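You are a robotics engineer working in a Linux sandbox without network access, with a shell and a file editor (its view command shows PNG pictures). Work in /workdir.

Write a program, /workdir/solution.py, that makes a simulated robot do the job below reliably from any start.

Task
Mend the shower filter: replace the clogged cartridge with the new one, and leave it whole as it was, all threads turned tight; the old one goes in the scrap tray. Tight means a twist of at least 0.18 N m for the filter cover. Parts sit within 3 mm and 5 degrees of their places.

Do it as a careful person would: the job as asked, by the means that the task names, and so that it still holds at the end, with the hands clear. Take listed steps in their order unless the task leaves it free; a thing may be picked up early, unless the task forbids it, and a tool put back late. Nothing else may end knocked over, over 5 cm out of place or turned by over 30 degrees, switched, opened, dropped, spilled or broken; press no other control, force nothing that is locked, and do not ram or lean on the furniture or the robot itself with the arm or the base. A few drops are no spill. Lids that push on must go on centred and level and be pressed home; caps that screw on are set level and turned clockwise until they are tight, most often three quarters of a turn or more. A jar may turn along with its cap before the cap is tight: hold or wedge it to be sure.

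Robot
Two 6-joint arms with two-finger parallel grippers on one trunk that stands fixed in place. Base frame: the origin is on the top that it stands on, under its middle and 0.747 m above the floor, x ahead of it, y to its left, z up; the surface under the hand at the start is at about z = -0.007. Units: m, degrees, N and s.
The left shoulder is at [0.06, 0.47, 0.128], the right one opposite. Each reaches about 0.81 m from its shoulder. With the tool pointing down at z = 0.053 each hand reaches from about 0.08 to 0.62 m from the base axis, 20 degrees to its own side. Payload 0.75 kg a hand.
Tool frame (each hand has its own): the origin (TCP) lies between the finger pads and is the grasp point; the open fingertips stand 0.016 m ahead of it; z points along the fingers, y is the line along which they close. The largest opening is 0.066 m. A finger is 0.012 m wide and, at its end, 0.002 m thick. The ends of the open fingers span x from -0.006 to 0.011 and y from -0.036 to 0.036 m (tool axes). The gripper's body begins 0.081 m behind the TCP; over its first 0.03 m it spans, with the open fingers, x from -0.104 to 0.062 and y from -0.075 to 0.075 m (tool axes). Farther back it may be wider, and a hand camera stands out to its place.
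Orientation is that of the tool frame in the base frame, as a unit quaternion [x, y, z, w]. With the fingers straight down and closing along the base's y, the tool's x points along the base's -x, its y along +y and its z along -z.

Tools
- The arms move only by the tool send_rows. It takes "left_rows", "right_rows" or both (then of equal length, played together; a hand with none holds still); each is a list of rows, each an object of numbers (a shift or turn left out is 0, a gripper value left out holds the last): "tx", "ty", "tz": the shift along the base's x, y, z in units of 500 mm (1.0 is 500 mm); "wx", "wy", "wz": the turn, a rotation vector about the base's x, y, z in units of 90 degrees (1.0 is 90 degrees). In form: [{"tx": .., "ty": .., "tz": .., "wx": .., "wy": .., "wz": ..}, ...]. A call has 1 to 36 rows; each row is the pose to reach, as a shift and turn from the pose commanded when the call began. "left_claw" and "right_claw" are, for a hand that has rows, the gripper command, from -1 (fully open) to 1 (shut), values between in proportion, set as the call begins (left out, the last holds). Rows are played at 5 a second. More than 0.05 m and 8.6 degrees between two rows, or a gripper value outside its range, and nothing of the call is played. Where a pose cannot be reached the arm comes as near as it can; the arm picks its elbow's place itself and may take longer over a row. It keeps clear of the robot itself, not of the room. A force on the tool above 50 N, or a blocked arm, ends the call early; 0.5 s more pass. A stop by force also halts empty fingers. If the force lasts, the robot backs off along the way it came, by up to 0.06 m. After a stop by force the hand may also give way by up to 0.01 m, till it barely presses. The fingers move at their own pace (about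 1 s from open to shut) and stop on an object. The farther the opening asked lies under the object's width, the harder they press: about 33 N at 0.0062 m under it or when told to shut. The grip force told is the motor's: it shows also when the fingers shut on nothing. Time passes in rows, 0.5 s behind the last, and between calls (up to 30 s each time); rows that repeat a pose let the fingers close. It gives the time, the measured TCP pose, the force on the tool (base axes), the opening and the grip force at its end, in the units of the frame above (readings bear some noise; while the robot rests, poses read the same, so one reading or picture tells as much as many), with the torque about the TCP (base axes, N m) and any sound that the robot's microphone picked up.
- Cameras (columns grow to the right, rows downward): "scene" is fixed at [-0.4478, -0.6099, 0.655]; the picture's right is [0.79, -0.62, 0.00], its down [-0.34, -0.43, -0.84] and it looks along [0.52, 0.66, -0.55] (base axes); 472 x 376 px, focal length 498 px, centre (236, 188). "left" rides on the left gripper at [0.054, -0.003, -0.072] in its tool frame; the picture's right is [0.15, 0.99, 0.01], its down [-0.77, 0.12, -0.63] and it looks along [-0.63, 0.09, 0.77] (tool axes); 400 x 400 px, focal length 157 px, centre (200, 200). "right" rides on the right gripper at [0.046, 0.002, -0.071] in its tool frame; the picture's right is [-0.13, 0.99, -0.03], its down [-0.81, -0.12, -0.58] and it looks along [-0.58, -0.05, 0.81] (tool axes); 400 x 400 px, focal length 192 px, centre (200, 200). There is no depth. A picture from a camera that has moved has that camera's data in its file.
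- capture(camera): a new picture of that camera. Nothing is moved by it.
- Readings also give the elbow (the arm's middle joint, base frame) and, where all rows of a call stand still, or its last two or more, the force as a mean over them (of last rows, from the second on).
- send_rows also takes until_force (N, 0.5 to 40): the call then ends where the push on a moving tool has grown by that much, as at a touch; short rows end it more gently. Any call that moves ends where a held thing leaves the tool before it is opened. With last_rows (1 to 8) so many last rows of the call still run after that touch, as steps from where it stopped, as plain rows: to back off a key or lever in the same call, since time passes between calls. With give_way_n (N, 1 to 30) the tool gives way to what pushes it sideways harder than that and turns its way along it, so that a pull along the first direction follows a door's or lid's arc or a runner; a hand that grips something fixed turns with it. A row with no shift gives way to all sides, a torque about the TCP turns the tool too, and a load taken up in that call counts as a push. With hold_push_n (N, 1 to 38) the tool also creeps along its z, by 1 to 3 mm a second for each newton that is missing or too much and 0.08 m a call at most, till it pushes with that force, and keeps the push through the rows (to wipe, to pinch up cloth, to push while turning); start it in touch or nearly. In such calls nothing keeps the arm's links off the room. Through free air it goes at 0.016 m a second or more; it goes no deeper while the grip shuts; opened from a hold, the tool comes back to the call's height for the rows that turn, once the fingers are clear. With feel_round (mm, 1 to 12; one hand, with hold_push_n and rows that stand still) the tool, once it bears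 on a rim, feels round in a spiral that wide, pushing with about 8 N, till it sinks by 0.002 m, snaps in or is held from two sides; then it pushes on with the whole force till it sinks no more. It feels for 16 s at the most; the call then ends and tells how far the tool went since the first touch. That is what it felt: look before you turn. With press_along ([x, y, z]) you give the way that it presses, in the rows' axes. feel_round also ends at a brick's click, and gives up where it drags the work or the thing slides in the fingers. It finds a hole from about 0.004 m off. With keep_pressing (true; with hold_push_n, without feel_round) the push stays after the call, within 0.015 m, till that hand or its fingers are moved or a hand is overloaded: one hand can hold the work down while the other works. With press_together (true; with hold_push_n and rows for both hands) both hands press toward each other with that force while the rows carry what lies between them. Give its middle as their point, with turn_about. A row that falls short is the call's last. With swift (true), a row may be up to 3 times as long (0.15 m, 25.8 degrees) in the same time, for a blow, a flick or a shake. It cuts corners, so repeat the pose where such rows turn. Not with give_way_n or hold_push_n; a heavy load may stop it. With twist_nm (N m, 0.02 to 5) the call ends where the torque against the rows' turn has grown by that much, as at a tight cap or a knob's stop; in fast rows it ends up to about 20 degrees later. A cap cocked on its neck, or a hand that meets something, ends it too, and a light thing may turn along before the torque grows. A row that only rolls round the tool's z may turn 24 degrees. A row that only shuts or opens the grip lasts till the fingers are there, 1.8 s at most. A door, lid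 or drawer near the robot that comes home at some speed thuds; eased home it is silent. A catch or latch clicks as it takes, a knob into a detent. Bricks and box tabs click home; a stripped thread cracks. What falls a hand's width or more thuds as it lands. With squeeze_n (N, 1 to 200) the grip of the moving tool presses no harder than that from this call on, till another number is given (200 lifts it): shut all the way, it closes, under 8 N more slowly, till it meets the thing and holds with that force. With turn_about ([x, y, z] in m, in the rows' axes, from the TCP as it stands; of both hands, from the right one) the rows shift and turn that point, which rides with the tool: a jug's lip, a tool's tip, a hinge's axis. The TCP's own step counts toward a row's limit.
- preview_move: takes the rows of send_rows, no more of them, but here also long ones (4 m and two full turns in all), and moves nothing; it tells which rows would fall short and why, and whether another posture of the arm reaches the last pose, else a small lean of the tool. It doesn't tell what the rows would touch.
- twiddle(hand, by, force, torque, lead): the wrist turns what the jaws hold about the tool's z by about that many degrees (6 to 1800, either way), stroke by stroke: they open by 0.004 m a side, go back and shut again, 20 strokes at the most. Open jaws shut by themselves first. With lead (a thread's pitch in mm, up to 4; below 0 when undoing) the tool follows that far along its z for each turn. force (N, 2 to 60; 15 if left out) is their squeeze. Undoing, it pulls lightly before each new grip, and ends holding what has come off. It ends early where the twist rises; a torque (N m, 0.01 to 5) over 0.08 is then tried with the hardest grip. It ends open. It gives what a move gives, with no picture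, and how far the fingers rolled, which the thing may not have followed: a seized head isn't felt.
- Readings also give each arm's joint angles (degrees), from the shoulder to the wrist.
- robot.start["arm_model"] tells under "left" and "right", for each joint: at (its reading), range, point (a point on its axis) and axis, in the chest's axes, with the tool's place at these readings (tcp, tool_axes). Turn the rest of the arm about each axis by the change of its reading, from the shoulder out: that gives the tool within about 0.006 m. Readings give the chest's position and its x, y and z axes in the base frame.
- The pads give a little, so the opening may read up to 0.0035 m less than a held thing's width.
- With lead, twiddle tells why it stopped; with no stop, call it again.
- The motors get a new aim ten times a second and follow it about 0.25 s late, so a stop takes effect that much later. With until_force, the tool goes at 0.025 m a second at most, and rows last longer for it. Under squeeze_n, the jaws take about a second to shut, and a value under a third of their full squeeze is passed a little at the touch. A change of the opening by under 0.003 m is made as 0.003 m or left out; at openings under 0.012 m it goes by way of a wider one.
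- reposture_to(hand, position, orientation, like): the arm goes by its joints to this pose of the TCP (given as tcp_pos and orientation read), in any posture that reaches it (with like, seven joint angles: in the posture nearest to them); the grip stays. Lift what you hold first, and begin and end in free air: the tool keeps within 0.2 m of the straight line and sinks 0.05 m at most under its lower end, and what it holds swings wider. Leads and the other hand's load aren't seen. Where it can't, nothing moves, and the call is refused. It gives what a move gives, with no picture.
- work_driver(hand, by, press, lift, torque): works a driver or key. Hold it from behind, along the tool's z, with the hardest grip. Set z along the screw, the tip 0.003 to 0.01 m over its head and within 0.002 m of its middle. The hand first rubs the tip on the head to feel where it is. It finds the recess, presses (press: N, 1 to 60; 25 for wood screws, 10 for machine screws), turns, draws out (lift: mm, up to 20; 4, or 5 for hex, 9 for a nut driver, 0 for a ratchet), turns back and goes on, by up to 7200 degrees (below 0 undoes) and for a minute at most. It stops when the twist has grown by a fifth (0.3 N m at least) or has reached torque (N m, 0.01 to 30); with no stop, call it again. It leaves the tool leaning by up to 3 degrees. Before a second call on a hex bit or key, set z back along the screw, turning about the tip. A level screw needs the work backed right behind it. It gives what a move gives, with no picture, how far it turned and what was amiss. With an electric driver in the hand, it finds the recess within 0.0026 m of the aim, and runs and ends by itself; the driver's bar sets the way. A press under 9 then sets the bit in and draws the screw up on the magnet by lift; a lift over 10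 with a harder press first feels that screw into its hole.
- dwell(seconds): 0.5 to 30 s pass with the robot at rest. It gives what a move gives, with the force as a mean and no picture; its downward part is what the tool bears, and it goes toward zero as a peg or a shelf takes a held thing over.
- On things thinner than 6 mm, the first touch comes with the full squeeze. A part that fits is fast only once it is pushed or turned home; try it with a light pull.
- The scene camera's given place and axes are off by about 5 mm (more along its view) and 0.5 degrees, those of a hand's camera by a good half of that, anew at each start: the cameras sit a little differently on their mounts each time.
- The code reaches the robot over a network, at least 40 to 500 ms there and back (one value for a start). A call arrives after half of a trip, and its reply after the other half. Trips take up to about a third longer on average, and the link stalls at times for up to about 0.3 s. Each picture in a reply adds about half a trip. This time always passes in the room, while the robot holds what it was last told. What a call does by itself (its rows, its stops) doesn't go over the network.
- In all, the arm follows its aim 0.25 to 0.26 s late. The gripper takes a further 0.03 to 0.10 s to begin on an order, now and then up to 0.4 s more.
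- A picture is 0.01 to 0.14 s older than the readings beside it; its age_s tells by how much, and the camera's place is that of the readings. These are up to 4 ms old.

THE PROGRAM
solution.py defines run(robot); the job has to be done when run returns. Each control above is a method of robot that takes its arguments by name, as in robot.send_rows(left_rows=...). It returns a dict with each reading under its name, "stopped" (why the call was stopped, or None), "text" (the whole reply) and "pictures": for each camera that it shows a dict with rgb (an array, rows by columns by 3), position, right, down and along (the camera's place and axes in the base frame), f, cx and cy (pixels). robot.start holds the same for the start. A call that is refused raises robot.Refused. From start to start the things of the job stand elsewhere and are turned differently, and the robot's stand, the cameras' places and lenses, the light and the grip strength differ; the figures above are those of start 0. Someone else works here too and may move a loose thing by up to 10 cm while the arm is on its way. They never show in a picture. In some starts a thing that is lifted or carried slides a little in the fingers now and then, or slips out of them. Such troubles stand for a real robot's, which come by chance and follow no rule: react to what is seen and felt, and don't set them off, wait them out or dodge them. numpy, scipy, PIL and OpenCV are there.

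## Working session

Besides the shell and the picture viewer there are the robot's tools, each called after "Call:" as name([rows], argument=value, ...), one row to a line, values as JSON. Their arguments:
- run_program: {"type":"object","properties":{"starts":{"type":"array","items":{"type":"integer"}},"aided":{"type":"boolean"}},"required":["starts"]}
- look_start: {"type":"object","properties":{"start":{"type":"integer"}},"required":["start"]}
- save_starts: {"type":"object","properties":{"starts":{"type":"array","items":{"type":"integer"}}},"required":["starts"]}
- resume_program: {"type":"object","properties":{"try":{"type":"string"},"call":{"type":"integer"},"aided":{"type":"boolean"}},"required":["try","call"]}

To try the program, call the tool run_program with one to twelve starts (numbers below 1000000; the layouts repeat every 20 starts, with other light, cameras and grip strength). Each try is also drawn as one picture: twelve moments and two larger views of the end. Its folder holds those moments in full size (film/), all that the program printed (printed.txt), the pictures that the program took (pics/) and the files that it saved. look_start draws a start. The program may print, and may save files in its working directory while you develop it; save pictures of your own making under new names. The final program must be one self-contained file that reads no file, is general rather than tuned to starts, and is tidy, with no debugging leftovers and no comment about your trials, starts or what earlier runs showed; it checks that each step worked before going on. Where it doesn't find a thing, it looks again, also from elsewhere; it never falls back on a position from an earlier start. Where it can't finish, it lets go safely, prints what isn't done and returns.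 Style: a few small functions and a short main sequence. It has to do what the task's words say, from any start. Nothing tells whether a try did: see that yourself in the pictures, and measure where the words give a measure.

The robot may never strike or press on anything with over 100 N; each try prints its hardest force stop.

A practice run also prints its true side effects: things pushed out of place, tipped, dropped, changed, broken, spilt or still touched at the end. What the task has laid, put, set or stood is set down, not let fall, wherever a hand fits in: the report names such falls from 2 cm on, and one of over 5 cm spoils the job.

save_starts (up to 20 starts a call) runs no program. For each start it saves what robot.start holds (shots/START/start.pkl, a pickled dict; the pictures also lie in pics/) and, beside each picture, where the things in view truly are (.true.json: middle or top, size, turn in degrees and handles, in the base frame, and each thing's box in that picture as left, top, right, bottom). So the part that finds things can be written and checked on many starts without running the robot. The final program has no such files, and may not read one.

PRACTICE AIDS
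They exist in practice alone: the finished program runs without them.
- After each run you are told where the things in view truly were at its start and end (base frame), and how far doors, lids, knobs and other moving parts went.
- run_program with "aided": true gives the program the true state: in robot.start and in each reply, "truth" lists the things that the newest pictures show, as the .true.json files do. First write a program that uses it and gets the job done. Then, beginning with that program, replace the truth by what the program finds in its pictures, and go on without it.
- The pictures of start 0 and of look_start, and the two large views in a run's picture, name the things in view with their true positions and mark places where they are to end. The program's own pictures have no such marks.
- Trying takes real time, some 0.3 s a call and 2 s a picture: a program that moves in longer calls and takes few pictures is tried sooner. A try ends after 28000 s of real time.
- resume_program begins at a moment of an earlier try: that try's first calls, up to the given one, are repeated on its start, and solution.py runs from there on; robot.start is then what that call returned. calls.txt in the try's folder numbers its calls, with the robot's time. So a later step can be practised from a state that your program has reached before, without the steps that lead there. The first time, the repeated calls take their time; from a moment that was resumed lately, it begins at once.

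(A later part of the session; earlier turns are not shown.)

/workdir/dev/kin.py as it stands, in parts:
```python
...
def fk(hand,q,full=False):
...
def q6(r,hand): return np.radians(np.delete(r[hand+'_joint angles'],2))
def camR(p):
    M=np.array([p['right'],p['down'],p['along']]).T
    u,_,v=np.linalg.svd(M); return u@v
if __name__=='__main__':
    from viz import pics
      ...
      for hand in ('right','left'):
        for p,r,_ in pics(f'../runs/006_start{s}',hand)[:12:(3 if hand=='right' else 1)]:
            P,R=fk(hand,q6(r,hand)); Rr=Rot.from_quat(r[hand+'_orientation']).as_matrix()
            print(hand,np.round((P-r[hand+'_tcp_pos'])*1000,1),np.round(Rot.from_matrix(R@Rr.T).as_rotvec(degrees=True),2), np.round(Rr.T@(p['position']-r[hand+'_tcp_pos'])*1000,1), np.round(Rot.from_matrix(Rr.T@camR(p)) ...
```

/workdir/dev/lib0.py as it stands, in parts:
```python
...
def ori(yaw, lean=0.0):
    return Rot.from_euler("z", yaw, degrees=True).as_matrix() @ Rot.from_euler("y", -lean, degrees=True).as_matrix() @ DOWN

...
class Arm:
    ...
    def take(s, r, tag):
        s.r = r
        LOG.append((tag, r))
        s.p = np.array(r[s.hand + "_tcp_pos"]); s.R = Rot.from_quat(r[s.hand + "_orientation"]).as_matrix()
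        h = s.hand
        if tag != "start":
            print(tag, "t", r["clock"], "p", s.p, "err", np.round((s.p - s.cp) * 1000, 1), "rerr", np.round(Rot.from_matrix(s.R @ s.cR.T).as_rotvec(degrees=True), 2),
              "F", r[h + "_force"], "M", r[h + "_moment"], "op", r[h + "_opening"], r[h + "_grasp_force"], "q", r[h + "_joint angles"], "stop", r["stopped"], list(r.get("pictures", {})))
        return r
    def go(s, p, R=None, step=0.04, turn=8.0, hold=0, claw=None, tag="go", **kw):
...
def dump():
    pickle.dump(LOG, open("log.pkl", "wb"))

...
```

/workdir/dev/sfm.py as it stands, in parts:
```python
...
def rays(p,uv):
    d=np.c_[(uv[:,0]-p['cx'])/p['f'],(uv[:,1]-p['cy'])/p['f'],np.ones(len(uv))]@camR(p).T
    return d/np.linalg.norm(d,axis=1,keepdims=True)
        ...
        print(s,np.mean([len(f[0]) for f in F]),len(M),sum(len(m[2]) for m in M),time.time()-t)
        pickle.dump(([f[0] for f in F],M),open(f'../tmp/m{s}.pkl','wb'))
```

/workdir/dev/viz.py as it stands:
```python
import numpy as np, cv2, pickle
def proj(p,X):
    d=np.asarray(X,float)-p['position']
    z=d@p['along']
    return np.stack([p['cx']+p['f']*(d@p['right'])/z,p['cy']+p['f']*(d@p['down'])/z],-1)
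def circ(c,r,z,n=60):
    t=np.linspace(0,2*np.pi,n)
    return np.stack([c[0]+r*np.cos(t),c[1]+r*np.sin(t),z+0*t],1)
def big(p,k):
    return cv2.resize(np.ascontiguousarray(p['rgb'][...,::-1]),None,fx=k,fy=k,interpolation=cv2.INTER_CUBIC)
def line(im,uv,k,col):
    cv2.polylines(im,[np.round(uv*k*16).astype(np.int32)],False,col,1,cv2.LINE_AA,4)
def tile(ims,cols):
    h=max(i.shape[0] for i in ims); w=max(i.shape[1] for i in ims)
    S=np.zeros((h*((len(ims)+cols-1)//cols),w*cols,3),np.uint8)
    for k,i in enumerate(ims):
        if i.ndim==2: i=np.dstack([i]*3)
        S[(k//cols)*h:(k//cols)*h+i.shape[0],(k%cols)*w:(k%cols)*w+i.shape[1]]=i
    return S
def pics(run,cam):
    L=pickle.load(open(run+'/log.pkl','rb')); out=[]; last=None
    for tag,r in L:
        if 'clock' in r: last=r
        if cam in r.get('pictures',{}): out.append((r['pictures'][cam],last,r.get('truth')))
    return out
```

```bash
cd /workdir/dev && cat > ba.py <<'EOF'
import sys,pickle
from viz import *
from kin import *
from scipy.sparse import coo_matrix, csr_matrix, bsr_matrix
from scipy.sparse.csgraph import connected_components
def tracks(UV,M):
    off=np.cumsum([0]+[len(u) for u in UV])
    a=np.concatenate([off[i]+x for i,j,x,y in M]); b=np.concatenate([off[j]+y for i,j,x,y in M])
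    n,lab=connected_components(coo_matrix((np.ones(len(a)),(a,b)),shape=(off[-1],)*2),directed=False)
    view=np.repeat(np.arange(len(UV)),np.diff(off)); uv=np.concatenate(UV)
    cnt=np.bincount(lab); ok=cnt[lab]>=4
    return view[ok],np.unique(lab[ok],return_inverse=True)[1],uv[ok]
def skew(v):
    z=0*v[:,0]; return np.stack([z,-v[:,2],v[:,1],v[:,2],z,-v[:,0],-v[:,1],v[:,0],z],1).reshape(-1,3,3)
def solve(P,view,tr,uv):
    f=P[0][0]['f']; C0=np.array([p['position'] for p,_,_ in P]); R0=np.array([camR(p) for p,_,_ in P])
    C,R=C0.copy(),R0.copy(); n=tr.max()+1; nv=len(P)
    d=np.einsum('nij,nj->ni',R[view],np.c_[(uv-200)/f,np.ones(len(uv))]); d/=np.linalg.norm(d,axis=1,keepdims=True)
    Q=np.eye(3)-d[:,:,None]*d[:,None]*0.9995
    A=np.zeros((n,3,3));B=np.zeros((n,3)); np.add.at(A,tr,Q); np.add.at(B,tr,np.einsum('nij,nj->ni',Q,C[view]+0.4*d))
    X=np.linalg.solve(A,B[...,None])[...,0]
    for it,sc in enumerate([8,8,4,4,2,2,1,1,1,.5,.5,.5,.5,.4,.4,.4,.4,.4]):
        v=X[tr]-C[view]; c=np.einsum('nji,nj->ni',R[view],v); z=np.maximum(c[:,2],0.02)
        r=200+f*c[:,:2]/z[:,None]-uv; e=np.linalg.norm(r,axis=1)
        w=1/(1+(e/sc/2)**2)*(c[:,2]>0.03)/0.3
        Jc=np.zeros((len(z),2,3)); Jc[:,0,0]=Jc[:,1,1]=f/z; Jc[:,:,2]=-f*c[:,:2]/z[:,None]**2
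        JX=Jc@R[view].transpose(0,2,1)*w[:,None,None]; JC=np.concatenate([-JX,JX@skew(v)],2); r=r*w[:,None]
        V=np.zeros((n,3,3))+np.eye(3)*30; np.add.at(V,tr,JX.transpose(0,2,1)@JX)
        U=np.zeros((nv,6,6)); np.add.at(U,view,JC.transpose(0,2,1)@JC)
        W=np.zeros((n,nv,6,3)); np.add.at(W,(tr,view),JC.transpose(0,2,1)@JX); W=W.reshape(n,nv*6,3)
        gx=np.zeros((n,3)); np.add.at(gx,tr,np.einsum('nij,ni->nj',JX,r)); gc=np.zeros((nv,6)); np.add.at(gc,view,np.einsum('nij,ni->nj',JC,r))
        pw=np.array([1/0.01**2]*3+[1/0.05**2]*3)
        gc+=pw*np.c_[C-C0,Rot.from_matrix(R@R0.transpose(0,2,1)).as_rotvec()]
        H=np.zeros((nv*6,nv*6))
        for i in range(nv): H[6*i:6*i+6,6*i:6*i+6]=U[i]+np.diag(pw)
        Vi=np.linalg.inv(V); WV=W@Vi
        H-=WV.transpose(1,0,2).reshape(nv*6,-1)@W.transpose(1,0,2).reshape(nv*6,-1).T
        dc=-np.linalg.solve(H,gc.ravel()-np.einsum('nij,nj->i',WV,gx))
        X-=np.einsum('nij,nj->ni',Vi,gx+np.einsum('nij,i->nj',W,dc)); dc=dc.reshape(nv,6)
        C=C+dc[:,:3]; R=Rot.from_rotvec(dc[:,3:]).as_matrix()@R
    return C,R,X,e
if __name__=='__main__':
    for s in map(int,sys.argv[1:]):
        P=pics(f'../runs/006_start{s}','right')[1:]
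        view,tr,uv=tracks(*pickle.load(open(f'../tmp/m{s}.pkl','rb')))
        C,R,X,e=solve(P,view,tr,uv)
        print(s,len(X),np.median(e).round(2),(e<1).mean().round(2),np.bincount(view[e<1],minlength=len(P)))
        pickle.dump((C,R,X,view,tr,uv,e),open(f'../tmp/ba{s}.pkl','wb'))
EOF
python3 ba.py 0 1 2 3 4 5 6 7 8 9 11 12 | tr -s ' \n' ' ' | sed 's/\] /]\n/g'
cat > fitm.py <<'EOF'
import sys,pickle
from viz import *
from kin import *
from scipy.optimize import least_squares
np.set_printoptions(linewidth=200,suppress=True,precision=2)
def torques(q):
    p,R,ax,pt=fk('right',q,True)
    ms=[(0.8,(pt[1]*.3+pt[2]*.7),1),(0.32,(pt[2]+pt[3])/2,2),(0.41,(pt[3]+pt[4])/2,3),(0.12,p-0.15*R[:,2],4),(0.75,p-0.095*R[:,2]-0.012*R[:,0],5)]
    return np.array([sum(ax[j]@np.cross(c-pt[j],[0,0,-9.81*m]) for m,c,k in ms if k>=j) for j in range(6)])
for s in map(int,sys.argv[2:]):
    P=pics(f'../runs/006_start{s}','right')[1:]
    C,R,X,view,tr,uv,e=pickle.load(open(f'../tmp/ba{s}.pkl','rb'))
    ok=np.bincount(view[e<1],minlength=len(P))>60
    Q=[q6(r,'right') for _,r,_ in P]; K=[fk('right',q) for q in Q]; T=np.array([torques(q) for q in Q])
    def model(x):
        out=[]
        for (p,_,_),q,(tp,tR),t in zip(P,Q,K,T):
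            p2,R2=fk('right',q+np.radians(x[:6]+x[6:12]*t))
            D=R2@tR.T
            out.append((p2+D@(p['position']-tp)+R2@x[12:15]/1000, D@camR(p)@Rot.from_rotvec(x[15:18],degrees=True).as_matrix()))
        return out
    def res(x,raw=False):
        G=Rot.from_rotvec(x[18:21],degrees=True).as_matrix(); c0=C.mean(0)
        r=np.array([np.r_[(c0+G@(C[i]-c0)*(1+x[24]/100)+x[21:24]/1000-c)*1000,Rot.from_matrix(G@R[i]@Rm.T).as_rotvec(degrees=True)] for i,(c,Rm) in enumerate(model(x))])
        if raw: return r
        return np.r_[(r[ok]/[.5,.5,.5,.1,.1,.1]).ravel(),x[:6]/3,x[6:12]/[1,1,1,10,10,1],x[12:15]/3,x[15:18]/.3]
    o=least_squares(res,np.zeros(25),loss='soft_l1'); x=o.x; r=res(x,True)
    print(s,'off',x[:6],'k',x[7:11],'cam',x[12:18],'G',x[18:21],x[24].round(2),'rms',r[ok].std(0))
    if sys.argv[1]=='v':
        for i in np.nonzero(ok)[0]: print(i,np.degrees(Q[i]),T[i][1:5],r[i])
EOF
python3 fitm.py v 2; python3 fitm.py q 0 1 3 4 5 6 7 8 9 11 12
```

```text
0 825 0.24 0.84 [ 0 6 5 52 90 47 85 124 173 175 147 412 48 433 265 418 327 401 216 399 176 49 15 0 188 128 114]
1 1127 0.25 0.82 [ 18 71 88 106 169 115 90 170 220 232 150 524 147 586 323 527 445 547 366 498 206 75 36 17 221 154 125]
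2 1369 0.19 0.86 [302 253 160 75 135 79 94 147 167 177 217 759 131 783 560 768 692 789 478 787 191 67 20 0 182 134 115]
3 1216 0.23 0.85 [ 79 85 161 173 185 108 114 133 154 159 151 587 156 623 408 554 509 596 403 597 170 61 12 1 184 119 121]
4 854 0.27 0.81 [ 29 55 114 45 135 124 141 205 199 240 185 364 72 361 230 343 282 364 163 356 238 43 19 1 240 205 134]
5 1018 0.21 0.82 [270 123 44 2 116 76 94 114 187 129 238 562 87 553 359 586 478 540 347 570 136 62 28 2 133 119 110]
6 1216 0.23 0.86 [101 18 162 95 307 325 345 401 376 437 200 345 88 363 227 361 255 324 213 350 427 66 26 15 439 355 316]
7 878 0.22 0.86 [ 89 70 59 37 91 46 40 91 116 164 133 453 140 420 277 448 352 421 352 429 157 47 24 1 166 116 74]
8 759 0.21 0.83 [142 135 38 67 79 62 56 76 118 108 137 417 54 428 289 401 340 435 271 434 122 42 19 0 113 67 82]
9 1148 0.22 0.85 [178 61 143 79 149 118 76 113 154 180 217 673 195 615 424 654 525 642 419 630 171 66 17 0 176 113 128]
11 844 0.19 0.85 [145 111 17 0 41 31 67 66 62 94 133 493 49 469 308 477 397 505 251 508 99 22 20 8 103 36 62]
12 1087 0.26 0.83 [140 60 72 148 230 193 136 161 245 211 202 519 161 563 336 521 426 542 391 506 195 121 32 23 186 159 163]
2 off [-0.01 -0.36 -0.4  -2.55 -1.01  0.27] k [ 0.    0.03  0.76 -0.09] cam [-5.37 -3.1   2.21 -0.06  0.18  0.18] G [ 0.86 -2.51 -0.18] -1.45 rms [0.26 0.17 0.48 0.04 0.05 0.03]
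0 [ 49.1  -1.6  77.3   0.1 104.9  48.8] [4.89 3.81 0.06 0.05] [ 0.08  0.45  0.29 -0.04  0.02 -0.06]
1 [ 29.5 -22.9  94.8   0.8 108.4  -0.1] [ 2.46  3.77 -0.01  0.08] [-0.22  0.24  0.55 -0.04  0.05 -0.06]
2 [ 59.2 -24.   95.6   0.7 108.6  -0.3] [ 2.33  3.77 -0.01  0.09] [-0.17  0.07  0.48 -0.03  0.05 -0.04]
3 [ 89.4 -23.7  95.4   0.8 108.9  -0.1] [ 2.36  3.76 -0.01  0.08] [-0.6  -0.14 -1.49  0.13 -0.11 -0.05]
4 [72.  -4.3 89.   0.7 96.1 -0.5] [ 4.72  3.94 -0.01  0.08] [-0.09 -0.11 -0.48  0.03 -0.02 -0.  ]
5 [ 59.9  -4.1  99.5   0.8  85.  -30.1] [ 4.74  3.93 -0.06  0.07] [ 0.21  0.04 -0.09  0.01  0.07 -0.04]
6 [ 71.9  -6.7 106.5   0.6  81.2  -0.6] [ 4.41  3.9  -0.01  0.07] [ 0.53 -0.19  0.72 -0.06  0.15 -0.02]
7 [72.   3.4 94.5  0.6 82.4 -0.4] [ 5.56  3.93 -0.01  0.08] [ 0.24 -0.11 -0.23  0.07  0.01 -0.  ]
8 [72.1 11.5 71.2  0.6 97.7 -0.3] [ 6.43  3.93 -0.01  0.08] [-0.32 -0.02 -0.11  0.01 -0.01 -0.  ]
9 [72.  11.5 83.5  0.6 85.6 -0.2] [ 6.45  3.94 -0.01  0.08] [-0.02 -0.26 -0.    0.03  0.01  0.02]
10 [72.  11.5 84.   0.6 84.9 44.8] [6.42 3.92 0.05 0.06] [ 0.11  0.15  0.19 -0.04 -0.01 -0.  ]
11 [72.3 11.4 84.1 -0.3 85.  89.9] [ 6.35  3.85  0.09 -0.01] [ 0.15 -0.11 -0.09  0.01  0.01  0.  ]
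12 [ 72.5  11.4  83.9  -0.7  85.4 135.1] [ 6.28  3.79  0.07 -0.07] [-0.23  0.03 -0.49  0.02 -0.07  0.05]
13 [72.6 11.4 83.9 -0.6 84.9 90.6] [ 6.35  3.86  0.1  -0.  ] [ 0.3   0.04 -0.13 -0.02 -0.01  0.03]
14 [72.6 11.5 71.3 -0.6 97.6 90.2] [ 6.35  3.84  0.1  -0.01] [ 0.16 -0.12  0.41  0.02  0.04  0.01]
15 [72.5 11.4 83.5 -0.6 85.3 90.3] [ 6.36  3.86  0.1  -0.  ] [-0.1   0.06  0.04 -0.02  0.01  0.02]
16 [72.6 17.2 75.5 -0.6 87.6 90.3] [ 6.96  3.87  0.1  -0.  ] [-0.02  0.05  0.07  0.    0.02  0.02]
17 [72.5 12.8 83.1 -0.6 85.5 90.3] [ 6.48  3.84  0.1  -0.02] [-0.02 -0.17  0.05 -0.   -0.01  0.02]
18 [67.5 12.4 83.7 -0.5 85.1 90.5] [ 6.44  3.84  0.09 -0.02] [-0.17  0.13  0.29 -0.02  0.05  0.02]
19 [72.6 12.4 83.9 -0.4 85.1 90.4] [ 6.43  3.84  0.09 -0.02] [-0.07 -0.15 -0.42  0.   -0.01  0.04]
20 [72.1 12.2 84.   0.5 84.9  0.1] [ 6.51  3.93 -0.01  0.07] [ 0.52 -0.12 -0.09  0.01  0.08  0.01]
21 [ 71.9  12.2  83.5   0.8  86.  -45.2] [ 6.48  3.9  -0.07  0.04] [-0.42  0.39  1.11 -0.04 -0.06  0.04]
24 [71.9 12.3 83.5  0.7 85.4 -0.8] [ 6.52  3.93 -0.01  0.07] [ 0.09 -0.07 -0.07  0.02 -0.02 -0.01]
25 [71.9  2.3 94.1  0.9 69.9 -0.6] [ 5.65  4.14 -0.01  0.28] [ 0.17  0.15 -0.32  0.04  0.   -0.01]
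26 [ 72.   15.5  75.3   0.6 104.6   0. ] [ 6.66  3.74 -0.01 -0.13] [-0.13 -0.06 -0.22  0.07 -0.05  0.01]
0 off [-0.1  -0.28 -0.26 -1.27  0.92 -2.43] k [ 0.    0.16  0.15 -0.16] cam [2.14 0.62 0.18 0.12 0.12 0.05] G [-0.96 -1.08  1.9 ] 0.15 rms [0.26 0.2  0.22 0.03 0.07 0.02]
1 off [-0.81  0.19 -1.53  2.61  1.02  0.33] k [ 0.01  0.42  0.84 -0.14] cam [-2.31 -1.35 -2.87  0.2   0.11  0.11] G [-0.58  2.81 -1.13] -1.19 rms [0.79 0.28 0.61 0.07 0.11 0.05]
3 off [-0.51 -0.18 -0.14 -1.76 -1.08  1.21] k [-0.    0.05  1.14  0.06] cam [ 1.07 -1.71 -2.01 -0.09  0.11  0.1 ] G [ 0.98 -1.61 -1.43] 1.31 rms [0.54 0.26 0.47 0.03 0.13 0.03]
4 off [ 0.13 -0.36  0.68 -0.34 -1.62 -1.25] k [-0.   -0.18 -1.7  -0.23] cam [ 0.91 -1.84 -0.3   0.23 -0.03 -0.02] G [ 1.41 -0.76  1.3 ] 0.5 rms [0.35 0.51 0.59 0.1  0.1  0.02]
5 off [ 0.1   0.17 -0.46 -1.61  0.66 -1.95] k [-0.01  0.03  0.56 -0.18] cam [-3.28 -0.08  2.81 -0.12  0.09  0.04] G [-1.21 -1.02  1.89] -0.77 rms [0.51 0.38 0.28 0.07 0.08 0.05]
6 off [ 0.4   0.73  2.06  2.08  0.63 -0.78] k [ 0.03 -0.65 -2.74  0.57] cam [ 2.13 -2.93 -2.31 -0.13  0.04  0.05] G [0.11 2.   1.05] 4.51 rms [0.35 0.52 0.82 0.08 0.09 0.04]
7 off [ 0.06  1.09 -0.61  1.78  1.67 -1.36] k [-0.04 -0.01  0.25 -0.16] cam [-0.47  0.81  1.84  0.27 -0.21 -0.16] G [-1.08  2.26  1.1 ] 0.31 rms [0.4  0.24 0.18 0.04 0.06 0.06]
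8 off [-0.07  0.42  0.77 -1.04  0.85  7.  ] k [-0.03 -0.06  0.54  0.26] cam [ 0.67 -1.5   2.69 -0.1  -0.09  0.01] G [-1.92  0.01 -6.23] 1.73 rms [0.42 0.21 0.37 0.04 0.08 0.03]
9 off [-0.2  -0.45  0.66 -5.34  0.78 -0.23] k [ 0.   -0.03 -1.04 -0.22] cam [-5.73 -0.76  4.61  0.08  0.12  0.08] G [-1.77 -4.23 -0.11] -1.11 rms [0.33 0.38 0.5  0.04 0.08 0.08]
11 off [ 0.02  1.89 -1.27 -2.55  0.34  0.17] k [-0.05  0.19 -0.04 -0.54] cam [-2.71 -2.66 -0.2   0.24 -0.13 -0.05] G [-2.44 -1.01  0.08] -0.8 rms [0.22 0.17 0.39 0.04 0.06 0.03]
12 off [-0.07  0.58 -0.03 -0.02  0.85 -1.47] k [-0.02  0.12 -0.04 -0.51] cam [-2.34  0.37 -1.73 -0.31 -0.09 -0.06] G [-1.36  0.26  1.2 ] -1.14 rms [0.46 0.17 0.22 0.04 0.08 0.04]
```

```bash
cd /workdir/dev && cat > cal_t.py <<'EOF'
import sys,time,pickle,itertools
import numpy as np, cv2
from scipy import ndimage as ndi
from scipy.optimize import least_squares
from scipy.spatial.transform import Rotation as Rot
from viz import pics
np.set_printoptions(linewidth=200,suppress=True,precision=2)
S=np.array([0.06,-0.47,0.128]); L1,L2,L3,A0=0.30585,0.3,0.1997,np.arctan2(0.05955,0.3)
def fk(q):
    R=(Rot.from_euler('ZY',[q[0],q[1]+q[2]])*Rot.from_euler('ZYZ',q[3:])).as_matrix()
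    r=L1*np.sin(q[1]+A0)+L2*np.sin(q[1]+q[2]); z=L1*np.cos(q[1]+A0)+L2*np.cos(q[1]+q[2])
    return S+[r*np.cos(q[0]),r*np.sin(q[0]),z]+L3*R[:,2],R
def ik(p,R):
    w=p-L3*R[:,2]-S; d=np.linalg.norm(w)
    up=np.arccos(w[2]/d)-np.arccos((L1**2+d*d-L2**2)/(2*L1*d)); fo=up+np.arccos((d*d-L1**2-L2**2)/(2*L1*L2))
    q0=np.arctan2(w[1],w[0])
    return np.r_[q0,up-A0,fo-up+A0,(Rot.from_euler('ZY',[q0,fo]).inv()*Rot.from_matrix(R)).as_euler('ZYZ')]
class View:
    def __init__(s,pic,r):
        s.pic=pic; s.p=np.array(r['right_tcp_pos']); s.R=Rot.from_quat(r['right_orientation']).as_matrix(); s.q=ik(s.p,s.R)
        s.mp=s.R.T@(pic['position']-s.p); s.mR=s.R.T@np.array([pic['right'],pic['down'],pic['along']]).T
    def feats(s):
        g=cv2.resize(cv2.cvtColor(s.pic['rgb'],cv2.COLOR_RGB2GRAY),None,fx=2,fy=2,interpolation=cv2.INTER_CUBIC)
        k,d=cv2.SIFT_create(1500,contrastThreshold=0.02,enable_precise_upscale=True,sigma=1.8).detectAndCompute(g,None)
        s.uv=(np.array([x.pt for x in k])+0.5)/2; s.d=np.sqrt(d/d.sum(1,keepdims=True))
        v=np.c_[(s.uv-200)/s.pic['f'],np.ones(len(k))]; s.rays=v/np.linalg.norm(v,axis=1,keepdims=True)
    def pose(s,x):
        p,R=fk(s.q+x[:6]); return p+R@(s.mp+x[6:9]),R@Rot.from_rotvec(x[9:12]).as_matrix()@s.mR
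def match(a,b):
    D=np.sqrt(np.maximum(2-2*a.d@b.d.T,0)); j=D.argmin(1); d=np.partition(D,1,axis=1)
    ok=(d[:,0]<0.75*d[:,1])&(D.argmin(0)[j]==np.arange(len(j)))&(np.linalg.norm(a.uv-b.uv[j],axis=1)>2)
    return a.rays[ok],b.rays[j[ok]]
SIG=np.r_[np.radians([.5,.7,.7,3,3,4]),[.003]*3,np.radians([.2]*3)]
def calib(V,M):
    I=np.concatenate([[i]*len(a) for i,j,a,b in M]).astype(int); J=np.concatenate([[j]*len(a) for i,j,a,b in M]).astype(int)
    A=np.concatenate([m[2] for m in M]); B=np.concatenate([m[3] for m in M])
    def miss(x):
        C,R=map(np.array,zip(*[v.pose(x) for v in V]))
        a=np.einsum('nij,nj->ni',R[I],A); b=np.einsum('nij,nj->ni',R[J],B); t=C[I]-C[J]
        na,nb=np.cross(t,a),np.cross(t,b)
        return 180*(na*b).sum(1)/np.sqrt((na*na+nb*nb).sum(1))
    x=np.zeros(12)
    for sc in (4,2,1,.5,.5,.4,.4):
        w=1/(1+(miss(x)/sc)**2)/max(sc,0.6)
        x=least_squares(lambda x:np.r_[w*miss(x),x/SIG],x,x_scale=SIG,max_nfev=3).x
    return x,np.abs(miss(x))
def hole(v,x,c,z,r,half=0.035,res=0.0004):
    C,R=v.pose(x); g=np.arange(-half,half,res); X,Y=np.meshgrid(c[0]+g,c[1]+g)
    d=(np.stack([X,Y,z+0*X],-1)-C)@R; uv=(199.5+v.pic['f']*d[...,:2]/d[...,2:]).astype(np.float32)
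    im=cv2.remap(v.pic['rgb'].astype(np.float32),uv[...,0],uv[...,1],cv2.INTER_LINEAR)
    L=ndi.gaussian_filter(np.log(im.sum(-1)+10),1.5); gy,gx=np.gradient(L); m=np.hypot(gx,gy)+0.01
    k=np.arange(-25,26)*res; kx,ky=np.meshgrid(k,k); kr=np.hypot(kx,ky)+1e-9; w=np.exp(-((kr-r)/0.0006)**2); w/=w.sum()
    Sc=cv2.filter2D(gx/m,-1,w*kx/kr)+cv2.filter2D(gy/m,-1,w*ky/kr)
    i=np.unravel_index(Sc.argmax(),Sc.shape); d=np.array([X[i],Y[i],z])-C
    return C,d/np.linalg.norm(d),Sc[i]
if __name__=='__main__':
  for s in (0,1,2,3,4,5,6,7,8,9,11,12):
    P=pics(f'../runs/006_start{s}','right'); tr={t['name']:t for t in P[0][2]}; P=P[1:]
    ALL=[View(p,r) for p,r,_ in P]
    V=[ALL[i] for i in eval(sys.argv[1])]
    t=time.time()
    for v in V: v.feats()
    M=[(i,j,*match(V[i],V[j])) for i,j in itertools.combinations(range(len(V)),2)]
    x,e=calib(V,M); t=time.time()-t
    o=tr['clogged cartridge']; H=np.r_[o['centre'][:2],o['foot_top_z'][1]]
    obs=[hole(ALL[i],x,H,H[2],0.066*o['size'][2]) for i in (6,7,9,10,11,12,16,18,21,22,23,25,26)]
    obs=[o for o in obs if o[2]>0.4]
    Q=[np.eye(3)-np.outer(d,d) for _,d,_ in obs]; X=np.linalg.solve(sum(Q),sum(q@o[0] for q,o in zip(Q,obs)))
    res=np.array([np.linalg.norm(q@(X-o[0])) for q,o in zip(Q,obs)])*1000
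    pol=lambda X:np.array([np.hypot(*(X-S)[:2])*1000,np.degrees(np.arctan2((X-S)[1],(X-S)[0])),X[2]*1000])
    print(s,'off',np.degrees(x[1:6]),'mount',x[6:9]*1000,np.degrees(x[9:]),(e<.5).sum(),len(e),'dr,daz,dz',pol(X)-pol(H),'res',len(res),res.mean().round(2),res.max().round(2),round(t,1))
EOF
python3 cal_t.py "[0,1,2,3,4,5,6,8,9,10,11,12,14,18,21,22,25,26]"; python3 cal_t.py "[1,2,3,4,5,6,9,10,11,25]"
```

```text
0 off [-0.35 -0.03 -1.12  1.09 -2.26] mount [2.22 0.46 0.29] [-0.21  0.17 -0.01] 2547 4766 dr,daz,dz [3.96 0.07 6.03] res 13 11.73 39.72 2.1
1 off [0.5  0.31 2.61 0.83 0.54] mount [-1.79 -1.84 -4.11] [-0.24  0.13  0.01] 3794 7540 dr,daz,dz [ 3.4   1.09 -8.93] res 13 6.58 40.1 3.7
2 off [-0.5  -0.07 -2.47 -1.14  0.31] mount [-5.21 -2.88  1.69] [-0.17 -0.05  0.02] 4439 8094 dr,daz,dz [-1.23 -1.42  2.52] res 13 0.26 0.64 3.4
3 off [-0.08 -0.18 -1.71 -1.04  1.27] mount [ 1.35 -1.74 -2.45] [-0.1  -0.09  0.01] 3703 7361 dr,daz,dz [-0.17 -1.38  1.09] res 13 0.21 0.5 3.6
4 off [-0.17 -0.25 -0.23 -1.28 -1.21] mount [ 0.74 -1.28  1.27] [0.08 0.13 0.  ] 4156 7682 dr,daz,dz [ 1.53 -0.68  2.04] res 13 0.22 0.74 2.4
5 off [-0.07 -0.45 -1.57  0.72 -2.21] mount [-2.79 -0.37  3.24] [-0.13 -0.12 -0.  ] 4101 8172 dr,daz,dz [-1.44 -0.58  3.91] res 13 0.29 0.67 3.3
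6 off [ 0.41 -0.18  2.19  0.95 -1.02] mount [ 1.69 -1.42 -1.78] [ 0.17 -0.25 -0.01] 5874 10002 dr,daz,dz [-0.95  0.55  5.79] res 13 7.81 25.84 4.4
7 off [ 0.45 -0.35  1.61  1.48 -1.42] mount [-0.35  0.5   3.32] [ 0.19  0.28 -0.01] 2563 5440 dr,daz,dz [-0.81  0.74 -1.55] res 13 4.4 27.87 3.6
8 off [ 0.39  0.39 -1.08  0.97  7.08] mount [ 0.61 -1.83  1.59] [0.02 0.   0.02] 3265 6153 dr,daz,dz [-3.76  0.44 -1.37] res 13 0.28 0.72 2.2
9 off [-0.29  0.41 -5.42  0.81 -0.31] mount [-5.55 -0.28  6.05] [-0.13  0.02 -0.01] 4451 8182 dr,daz,dz [-5.41 -0.96  8.6 ] res 13 6.02 31.49 2.9
11 off [ 0.82 -0.28 -2.61  0.54  0.37] mount [-2.58 -2.82  1.63] [0.09 0.2  0.01] 2202 5503 dr,daz,dz [-1.82 -0.9  -2.6 ] res 13 0.22 0.48 3.4
12 off [ 0.41  0.12 -0.03  1.2  -1.31] mount [-2.18  0.41 -0.86] [ 0.14 -0.36 -0.  ] 4901 8471 dr,daz,dz [-0.24  0.12 -1.45] res 13 5.45 34.52 3.6
0 off [-0.49 -0.   -1.13  1.14 -2.31] mount [2.29 0.6  0.23] [-0.17  0.12 -0.01] 826 1577 dr,daz,dz [3.64 0.07 6.99] res 13 11.73 39.75 1.1
1 off [0.56 0.02 2.62 1.   0.5 ] mount [-1.86 -1.89 -3.26] [-0.24  0.11  0.01] 1172 2299 dr,daz,dz [ 4.1  1.1 -8.3] res 13 6.54 39.72 1.5
2 off [-0.59 -0.   -2.46 -1.17  0.27] mount [-5.15 -2.9   1.86] [-0.15 -0.04  0.02] 1249 2415 dr,daz,dz [-1.39 -1.42  2.55] res 13 0.29 0.54 1.4
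3 off [-0.08 -0.25 -1.71 -1.05  1.29] mount [ 1.43 -1.44 -1.02] [-0.09 -0.09  0.01] 1224 2365 dr,daz,dz [ 0.33 -1.38 -0.1 ] res 13 0.37 0.78 1.5
4 off [-0.24 -0.2  -0.23 -1.25 -1.2 ] mount [ 0.54 -1.23  1.36] [0.09 0.1  0.  ] 1680 2902 dr,daz,dz [ 1.16 -0.69  2.64] res 13 0.26 0.55 1.2
5 off [-0.12 -0.38 -1.58  0.63 -2.26] mount [-2.59 -0.33  4.2 ] [-0.14 -0.11 -0.01] 1027 2312 dr,daz,dz [-1.53 -0.59  2.64] res 13 0.28 0.65 1.4
6 off [ 0.42 -0.11  2.18  0.88 -1.06] mount [ 1.66 -1.33 -2.26] [ 0.18 -0.15 -0.01] 2654 4186 dr,daz,dz [-0.94  0.55  5.54] res 13 7.8 25.76 1.6
7 off [ 0.33 -0.41  1.61  1.55 -1.38] mount [-0.21  0.5   1.88] [ 0.18  0.28 -0.01] 680 1578 dr,daz,dz [-0.84  0.73  0.8 ] res 13 4.42 28.0 1.5
8 off [ 0.38  0.35 -1.09  1.03  7.05] mount [ 0.02 -2.14 -0.66] [-0.03  0.01  0.03] 881 1805 dr,daz,dz [-1.79  0.07 -1.9 ] res 13 4.37 24.68 1.1
9 off [-0.49  0.52 -5.42  0.72 -0.39] mount [-5.13 -0.24  6.88] [-0.16  0.01 -0.01] 1201 2213 dr,daz,dz [-1.64 -0.96  5.23] res 13 7.91 29.37 1.3
11 off [ 0.43 -0.21 -2.63  0.56  0.32] mount [-2.45 -2.95  0.83] [0.09 0.11 0.01] 616 1655 dr,daz,dz [-2.22 -0.9   1.06] res 13 0.2 0.4 1.4
12 off [ 0.54 -0.06 -0.06  1.26 -1.3 ] mount [-2.41  0.2  -0.27] [ 0.08 -0.38 -0.  ] 1438 2587 dr,daz,dz [ 0.49  0.12 -1.89] res 13 5.06 31.74 1.6
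```

```bash
cd /workdir && cat dev/lib0.py | sed 's/if tag != "start":/if r["stopped"]:/' > solution.py; sed -n '/^S=np/,/^class View/p' dev/cal_t.py | head -n -1 >> solution.py; cat >> solution.py <<'EOF'
np.set_printoptions(linewidth=200,suppress=True,precision=2)
def run(robot):
    a = Arm(robot, "right")
    def show(tag):
        qc = ik(a.cp, a.cR); qr = ik(a.p, a.R)
        print(tag, np.degrees(qc - q0), np.degrees(qr - q0), "lag", np.degrees(qc - qr), a.r["right_force"])
    q0 = ik(np.array([0.15, -0.1, 0.2]), ori(75))
    a.go([0.2, -0.35, 0.3], ori(40))
    a.go(*fk(q0)); show("go")
    a.take(robot.dwell(seconds=5), "dwell"); show("dw")
    for d in [0.3, .6, .9, 1.2, 1.5, 1.2, .9, .6, .3, 0, -.3, -.6, -5, 0, 5, 0]:
        a.go(*fk(q0 + np.radians(d))); show("st")
    a.take(robot.dwell(seconds=10), "dwell"); show("dw")
EOF
```

```text
(no output)
```

Call:
run_program(starts=[0,1], aided=true)

```text
start 0: the program ran to its end; ended at 39 s after 20 calls; force stops 0; side effects: none; picture: runs/007_start0/film.png
truly, at the start (base frame, m): new cartridge middle [0.019, -0.307, 0.046], turned 38.0 degrees; filter cover middle [0.1, -0.052, 0.1], turned 127.0 degrees; clogged cartridge middle [0.1, -0.052, 0.089], turned -91.0 degrees; tape measure middle [0.489, -0.614, 0.029], turned -130.0 degrees; scrap tray middle [0.148, 0.252, 0.01], turned -92.0 degrees; leaflet middle [0.391, 0.072, 0.121], turned -109.0 degrees
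truly, at the end (base frame, m): new cartridge middle [0.019, -0.307, 0.046], turned 38.0 degrees; filter cover middle [0.1, -0.052, 0.1], turned 127.0 degrees; clogged cartridge middle [0.1, -0.052, 0.089], turned -91.0 degrees; scrap top [0.148, 0.252, -0.003], turned -92.0 degrees; leaflet middle [0.391, 0.072, 0.121], turned -109.0 degrees; scrap tray middle [0.148, 0.252, 0.01], turned -92.0 degrees
go [ 0. -0. -0.  0.  0. -0.] [-0.04 -0.74  0.93  0.18  0.41  0.23] lag [ 0.04  0.74 -0.93 -0.18 -0.41 -0.23] [-1.6, -7.9, -1.6]
dw [ 0. -0. -0.  0.  0. -0.] [-0.06 -0.58  0.78  0.27  0.32  0.2 ] lag [ 0.06  0.58 -0.78 -0.27 -0.32 -0.2 ] [-1.6, -7.5, -2.2]
st [0.3 0.3 0.3 0.3 0.3 0.3] [ 0.19 -0.5   0.85  0.27  0.17  0.44] lag [ 0.11  0.8  -0.55  0.03  0.13 -0.14] [-1.2, -5.0, -1.2]
st [0.6 0.6 0.6 0.6 0.6 0.6] [ 0.31 -0.11  0.83  0.87  0.35  0.6 ] lag [ 0.29  0.71 -0.23 -0.27  0.25 -0.  ] [-0.6, -4.0, 0.2]
st [0.9 0.9 0.9 0.9 0.9 0.9] [0.64 0.22 0.93 0.89 0.64 0.77] lag [ 0.26  0.68 -0.03  0.01  0.26  0.13] [0.2, 0.1, 2.4]
st [1.2 1.2 1.2 1.2 1.2 1.2] [0.92 0.71 1.1  1.13 0.98 1.03] lag [0.28 0.49 0.1  0.07 0.22 0.17] [0.1, -1.3, 0.3]
st [1.5 1.5 1.5 1.5 1.5 1.5] [1.34 0.9  1.58 1.57 1.14 1.41] lag [ 0.16  0.6  -0.08 -0.07  0.36  0.09] [-0.6, 0.1, 2.1]
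st [1.2 1.2 1.2 1.2 1.2 1.2] [1.1  0.95 1.54 1.56 1.14 1.17] lag [ 0.1   0.25 -0.34 -0.36  0.06  0.03] [0.0, 0.6, 1.7]
st [0.9 0.9 0.9 0.9 0.9 0.9] [0.84 0.85 1.52 1.57 0.95 0.9 ] lag [ 0.06  0.05 -0.62 -0.67 -0.05 -0.  ] [-2.7, -5.2, -3.8]
st [0.6 0.6 0.6 0.6 0.6 0.6] [0.64 0.95 1.3  0.89 0.43 0.92] lag [-0.04 -0.35 -0.7  -0.29  0.17 -0.32] [1.4, 4.7, 0.5]
st [0.3 0.3 0.3 0.3 0.3 0.3] [0.19 0.94 1.3  0.89 0.3  0.47] lag [ 0.11 -0.64 -1.   -0.59  0.   -0.17] [0.1, 2.2, -3.0]
st [ 0. -0. -0.  0.  0. -0.] [-0.1   0.79  0.88  0.63  0.02  0.11] lag [ 0.1  -0.79 -0.88 -0.63 -0.02 -0.11] [1.1, 4.1, -2.6]
st [-0.3 -0.3 -0.3 -0.3 -0.3 -0.3] [-0.43  0.3   0.73  0.34 -0.42 -0.67] lag [ 0.13 -0.6  -1.03 -0.64  0.12  0.37] [0.1, 3.2, -3.8]
st [-0.6 -0.6 -0.6 -0.6 -0.6 -0.6] [-0.47  0.32 -0.03 -0.32 -0.33 -0.65] lag [-0.13 -0.92 -0.57 -0.28 -0.27  0.05] [-0.8, 1.7, -4.2]
st [-5. -5. -5. -5. -5. -5.] [-4.94 -4.01 -4.56 -4.46 -4.63 -4.69] lag [-0.06 -0.99 -0.44 -0.54 -0.37 -0.31] [0.9, 2.1, -2.3]
st [ 0. -0. -0.  0.  0. -0.] [-0.21 -0.31 -0.29  0.02 -0.29 -0.09] lag [ 0.21  0.31  0.29 -0.02  0.29  0.09] [-0.3, -0.8, 2.8]
st [5. 5. 5. 5. 5. 5.] [4.98 4.28 4.86 4.75 4.79 4.84] lag [0.02 0.72 0.14 0.25 0.21 0.16] [0.1, 0.6, 2.3]
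st [ 0. -0. -0.  0.  0. -0.] [-0.1   0.85  0.69  0.47  0.14  0.23] lag [ 0.1  -0.85 -0.69 -0.47 -0.14 -0.23] [0.3, 3.0, -2.7]
dw [ 0. -0. -0.  0.  0. -0.] [-0.14  0.88  0.63  0.56  0.1   0.17] lag [ 0.14 -0.88 -0.63 -0.56 -0.1  -0.17] [0.6, 3.9, -3.6]

start 1: the program ran to its end; ended at 39 s after 20 calls; force stops 0; side effects: none; picture: runs/007_start1/film.png
truly, at the start (base frame, m): new cartridge middle [0.169, -0.316, 0.052], turned -59.0 degrees; filter cover middle [0.149, -0.089, 0.106], turned 10.0 degrees; clogged cartridge middle [0.149, -0.089, 0.096], turned -92.0 degrees; scrap top [0.227, 0.209, 0.002], turned -86.0 degrees; cross handle middle [0.29, -0.434, 0.008], turned -19.0 degrees; leaflet middle [0.432, -0.1, 0.136], turned -95.0 degrees; scrap tray middle [0.227, 0.209, 0.014], turned -86.0 degrees
truly, at the end (base frame, m): new cartridge middle [0.169, -0.316, 0.052], turned -59.0 degrees; filter cover middle [0.149, -0.089, 0.106], turned 10.0 degrees; clogged cartridge middle [0.149, -0.089, 0.096], turned -92.0 degrees; scrap top [0.227, 0.209, 0.002], turned -86.0 degrees; leaflet middle [0.432, -0.1, 0.136], turned -95.0 degrees; scrap tray middle [0.227, 0.209, 0.014], turned -86.0 degrees; cross handle middle [0.29, -0.434, 0.008], turned -19.0 degrees
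go [ 0. -0. -0.  0.  0. -0.] [-0.47  0.04  0.95  0.41 -0.29 -0.39] lag [ 0.47 -0.04 -0.95 -0.41  0.29  0.39] [-0.8, -8.2, -2.9]
dw [ 0. -0. -0.  0.  0. -0.] [-0.46  0.19  0.71  0.41 -0.19 -0.38] lag [ 0.46 -0.19 -0.71 -0.41  0.19  0.38] [-2.5, -8.9, -2.4]
st [0.3 0.3 0.3 0.3 0.3 0.3] [-0.25  0.44  0.68  0.61  0.01 -0.18] lag [ 0.55 -0.14 -0.38 -0.31  0.29  0.48] [-1.0, -7.7, -3.0]
st [0.6 0.6 0.6 0.6 0.6 0.6] [ 0.23  0.33  0.83  0.87 -0.1   0.36] lag [ 0.37  0.27 -0.23 -0.27  0.7   0.24] [1.1, 1.1, 3.7]
st [0.9 0.9 0.9 0.9 0.9 0.9] [0.43 0.72 0.95 1.25 0.56 0.68] lag [ 0.47  0.18 -0.05 -0.35  0.34  0.22] [-0.7, -3.2, 0.4]
st [1.2 1.2 1.2 1.2 1.2 1.2] [0.97 1.17 0.84 1.29 0.95 1.22] lag [ 0.23  0.03  0.36 -0.09  0.25 -0.02] [1.0, -0.2, 3.0]
st [1.5 1.5 1.5 1.5 1.5 1.5] [1.24 1.29 1.29 1.89 1.08 1.44] lag [ 0.26  0.21  0.21 -0.39  0.42  0.06] [0.6, 1.1, 3.3]
st [1.2 1.2 1.2 1.2 1.2 1.2] [1.23 1.4  1.19 1.69 1.38 1.03] lag [-0.03 -0.2   0.01 -0.49 -0.18  0.17] [0.5, 1.2, 1.5]
st [0.9 0.9 0.9 0.9 0.9 0.9] [1.05 1.37 1.23 1.46 1.12 0.8 ] lag [-0.15 -0.47 -0.33 -0.56 -0.22  0.1 ] [-0.8, 1.5, -0.7]
st [0.6 0.6 0.6 0.6 0.6 0.6] [0.67 1.31 1.3  1.24 0.53 0.35] lag [-0.07 -0.71 -0.7  -0.64  0.07  0.25] [0.4, 4.0, -1.8]
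st [0.3 0.3 0.3 0.3 0.3 0.3] [0.61 1.18 1.3  0.78 0.29 0.24] lag [-0.31 -0.88 -1.   -0.48  0.01  0.06] [0.4, 2.3, -3.5]
st [ 0. -0. -0.  0.  0. -0.] [ 0.01  1.06  0.93  0.65  0.28 -0.25] lag [-0.01 -1.06 -0.93 -0.65 -0.28  0.25] [-0.7, 1.7, -4.2]
st [-0.3 -0.3 -0.3 -0.3 -0.3 -0.3] [-0.21  0.63  0.65  0.28 -0.2  -0.44] lag [-0.09 -0.93 -0.95 -0.58 -0.1   0.14] [-0.8, 1.0, -5.4]
st [-0.6 -0.6 -0.6 -0.6 -0.6 -0.6] [-0.44  0.23  0.49 -0.07 -0.81 -0.64] lag [-0.16 -0.83 -1.09 -0.53  0.21  0.04] [-0.1, 3.1, -3.6]
st [-5. -5. -5. -5. -5. -5.] [-4.86 -3.97 -4.   -4.49 -5.07 -4.82] lag [-0.14 -1.03 -1.   -0.51  0.07 -0.18] [0.9, 2.8, -3.6]
st [ 0. -0. -0.  0.  0. -0.] [-0.01 -0.8   0.66  0.05 -0.33 -0.15] lag [ 0.01  0.8  -0.66 -0.05  0.33  0.15] [0.1, 0.1, 4.0]
st [5. 5. 5. 5. 5. 5.] [4.9  4.15 5.47 5.07 4.32 4.84] lag [ 0.1   0.85 -0.47 -0.07  0.68  0.16] [0.4, 0.8, 3.2]
st [ 0. -0. -0.  0.  0. -0.] [0.09 0.97 0.86 0.59 0.35 0.15] lag [-0.09 -0.97 -0.86 -0.59 -0.35 -0.15] [0.0, 0.5, -4.1]
dw [ 0. -0. -0.  0.  0. -0.] [0.06 0.99 0.67 0.51 0.43 0.13] lag [-0.06 -0.99 -0.67 -0.51 -0.43 -0.13] [0.6, 0.4, -4.5]
```

```bash
cd /workdir && for s in 0 1; do sed 's/\[ *\([-0-9.]*\)[^]]*\]/\1/' runs/007_start$s/printed.txt; done
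```

```text
go 0. [-0.04 -0.74  0.93  0.18  0.41  0.23] lag [ 0.04  0.74 -0.93 -0.18 -0.41 -0.23] [-1.6, -7.9, -1.6]
dw 0. [-0.06 -0.58  0.78  0.27  0.32  0.2 ] lag [ 0.06  0.58 -0.78 -0.27 -0.32 -0.2 ] [-1.6, -7.5, -2.2]
st 0.3 [ 0.19 -0.5   0.85  0.27  0.17  0.44] lag [ 0.11  0.8  -0.55  0.03  0.13 -0.14] [-1.2, -5.0, -1.2]
st 0.6 [ 0.31 -0.11  0.83  0.87  0.35  0.6 ] lag [ 0.29  0.71 -0.23 -0.27  0.25 -0.  ] [-0.6, -4.0, 0.2]
st 0.9 [0.64 0.22 0.93 0.89 0.64 0.77] lag [ 0.26  0.68 -0.03  0.01  0.26  0.13] [0.2, 0.1, 2.4]
st 1.2 [0.92 0.71 1.1  1.13 0.98 1.03] lag [0.28 0.49 0.1  0.07 0.22 0.17] [0.1, -1.3, 0.3]
st 1.5 [1.34 0.9  1.58 1.57 1.14 1.41] lag [ 0.16  0.6  -0.08 -0.07  0.36  0.09] [-0.6, 0.1, 2.1]
st 1.2 [1.1  0.95 1.54 1.56 1.14 1.17] lag [ 0.1   0.25 -0.34 -0.36  0.06  0.03] [0.0, 0.6, 1.7]
st 0.9 [0.84 0.85 1.52 1.57 0.95 0.9 ] lag [ 0.06  0.05 -0.62 -0.67 -0.05 -0.  ] [-2.7, -5.2, -3.8]
st 0.6 [0.64 0.95 1.3  0.89 0.43 0.92] lag [-0.04 -0.35 -0.7  -0.29  0.17 -0.32] [1.4, 4.7, 0.5]
st 0.3 [0.19 0.94 1.3  0.89 0.3  0.47] lag [ 0.11 -0.64 -1.   -0.59  0.   -0.17] [0.1, 2.2, -3.0]
st 0. [-0.1   0.79  0.88  0.63  0.02  0.11] lag [ 0.1  -0.79 -0.88 -0.63 -0.02 -0.11] [1.1, 4.1, -2.6]
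st -0.3 [-0.43  0.3   0.73  0.34 -0.42 -0.67] lag [ 0.13 -0.6  -1.03 -0.64  0.12  0.37] [0.1, 3.2, -3.8]
st -0.6 [-0.47  0.32 -0.03 -0.32 -0.33 -0.65] lag [-0.13 -0.92 -0.57 -0.28 -0.27  0.05] [-0.8, 1.7, -4.2]
st -5. [-4.94 -4.01 -4.56 -4.46 -4.63 -4.69] lag [-0.06 -0.99 -0.44 -0.54 -0.37 -0.31] [0.9, 2.1, -2.3]
st 0. [-0.21 -0.31 -0.29  0.02 -0.29 -0.09] lag [ 0.21  0.31  0.29 -0.02  0.29  0.09] [-0.3, -0.8, 2.8]
st 5. [4.98 4.28 4.86 4.75 4.79 4.84] lag [0.02 0.72 0.14 0.25 0.21 0.16] [0.1, 0.6, 2.3]
st 0. [-0.1   0.85  0.69  0.47  0.14  0.23] lag [ 0.1  -0.85 -0.69 -0.47 -0.14 -0.23] [0.3, 3.0, -2.7]
dw 0. [-0.14  0.88  0.63  0.56  0.1   0.17] lag [ 0.14 -0.88 -0.63 -0.56 -0.1  -0.17] [0.6, 3.9, -3.6]
go 0. [-0.47  0.04  0.95  0.41 -0.29 -0.39] lag [ 0.47 -0.04 -0.95 -0.41  0.29  0.39] [-0.8, -8.2, -2.9]
dw 0. [-0.46  0.19  0.71  0.41 -0.19 -0.38] lag [ 0.46 -0.19 -0.71 -0.41  0.19  0.38] [-2.5, -8.9, -2.4]
st 0.3 [-0.25  0.44  0.68  0.61  0.01 -0.18] lag [ 0.55 -0.14 -0.38 -0.31  0.29  0.48] [-1.0, -7.7, -3.0]
st 0.6 [ 0.23  0.33  0.83  0.87 -0.1   0.36] lag [ 0.37  0.27 -0.23 -0.27  0.7   0.24] [1.1, 1.1, 3.7]
st 0.9 [0.43 0.72 0.95 1.25 0.56 0.68] lag [ 0.47  0.18 -0.05 -0.35  0.34  0.22] [-0.7, -3.2, 0.4]
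st 1.2 [0.97 1.17 0.84 1.29 0.95 1.22] lag [ 0.23  0.03  0.36 -0.09  0.25 -0.02] [1.0, -0.2, 3.0]
st 1.5 [1.24 1.29 1.29 1.89 1.08 1.44] lag [ 0.26  0.21  0.21 -0.39  0.42  0.06] [0.6, 1.1, 3.3]
st 1.2 [1.23 1.4  1.19 1.69 1.38 1.03] lag [-0.03 -0.2   0.01 -0.49 -0.18  0.17] [0.5, 1.2, 1.5]
st 0.9 [1.05 1.37 1.23 1.46 1.12 0.8 ] lag [-0.15 -0.47 -0.33 -0.56 -0.22  0.1 ] [-0.8, 1.5, -0.7]
st 0.6 [0.67 1.31 1.3  1.24 0.53 0.35] lag [-0.07 -0.71 -0.7  -0.64  0.07  0.25] [0.4, 4.0, -1.8]
st 0.3 [0.61 1.18 1.3  0.78 0.29 0.24] lag [-0.31 -0.88 -1.   -0.48  0.01  0.06] [0.4, 2.3, -3.5]
st 0. [ 0.01  1.06  0.93  0.65  0.28 -0.25] lag [-0.01 -1.06 -0.93 -0.65 -0.28  0.25] [-0.7, 1.7, -4.2]
st -0.3 [-0.21  0.63  0.65  0.28 -0.2  -0.44] lag [-0.09 -0.93 -0.95 -0.58 -0.1   0.14] [-0.8, 1.0, -5.4]
st -0.6 [-0.44  0.23  0.49 -0.07 -0.81 -0.64] lag [-0.16 -0.83 -1.09 -0.53  0.21  0.04] [-0.1, 3.1, -3.6]
st -5. [-4.86 -3.97 -4.   -4.49 -5.07 -4.82] lag [-0.14 -1.03 -1.   -0.51  0.07 -0.18] [0.9, 2.8, -3.6]
st 0. [-0.01 -0.8   0.66  0.05 -0.33 -0.15] lag [ 0.01  0.8  -0.66 -0.05  0.33  0.15] [0.1, 0.1, 4.0]
st 5. [4.9  4.15 5.47 5.07 4.32 4.84] lag [ 0.1   0.85 -0.47 -0.07  0.68  0.16] [0.4, 0.8, 3.2]
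st 0. [0.09 0.97 0.86 0.59 0.35 0.15] lag [-0.09 -0.97 -0.86 -0.59 -0.35 -0.15] [0.0, 0.5, -4.1]
dw 0. [0.06 0.99 0.67 0.51 0.43 0.13] lag [-0.06 -0.99 -0.67 -0.51 -0.43 -0.13] [0.6, 0.4, -4.5]
```

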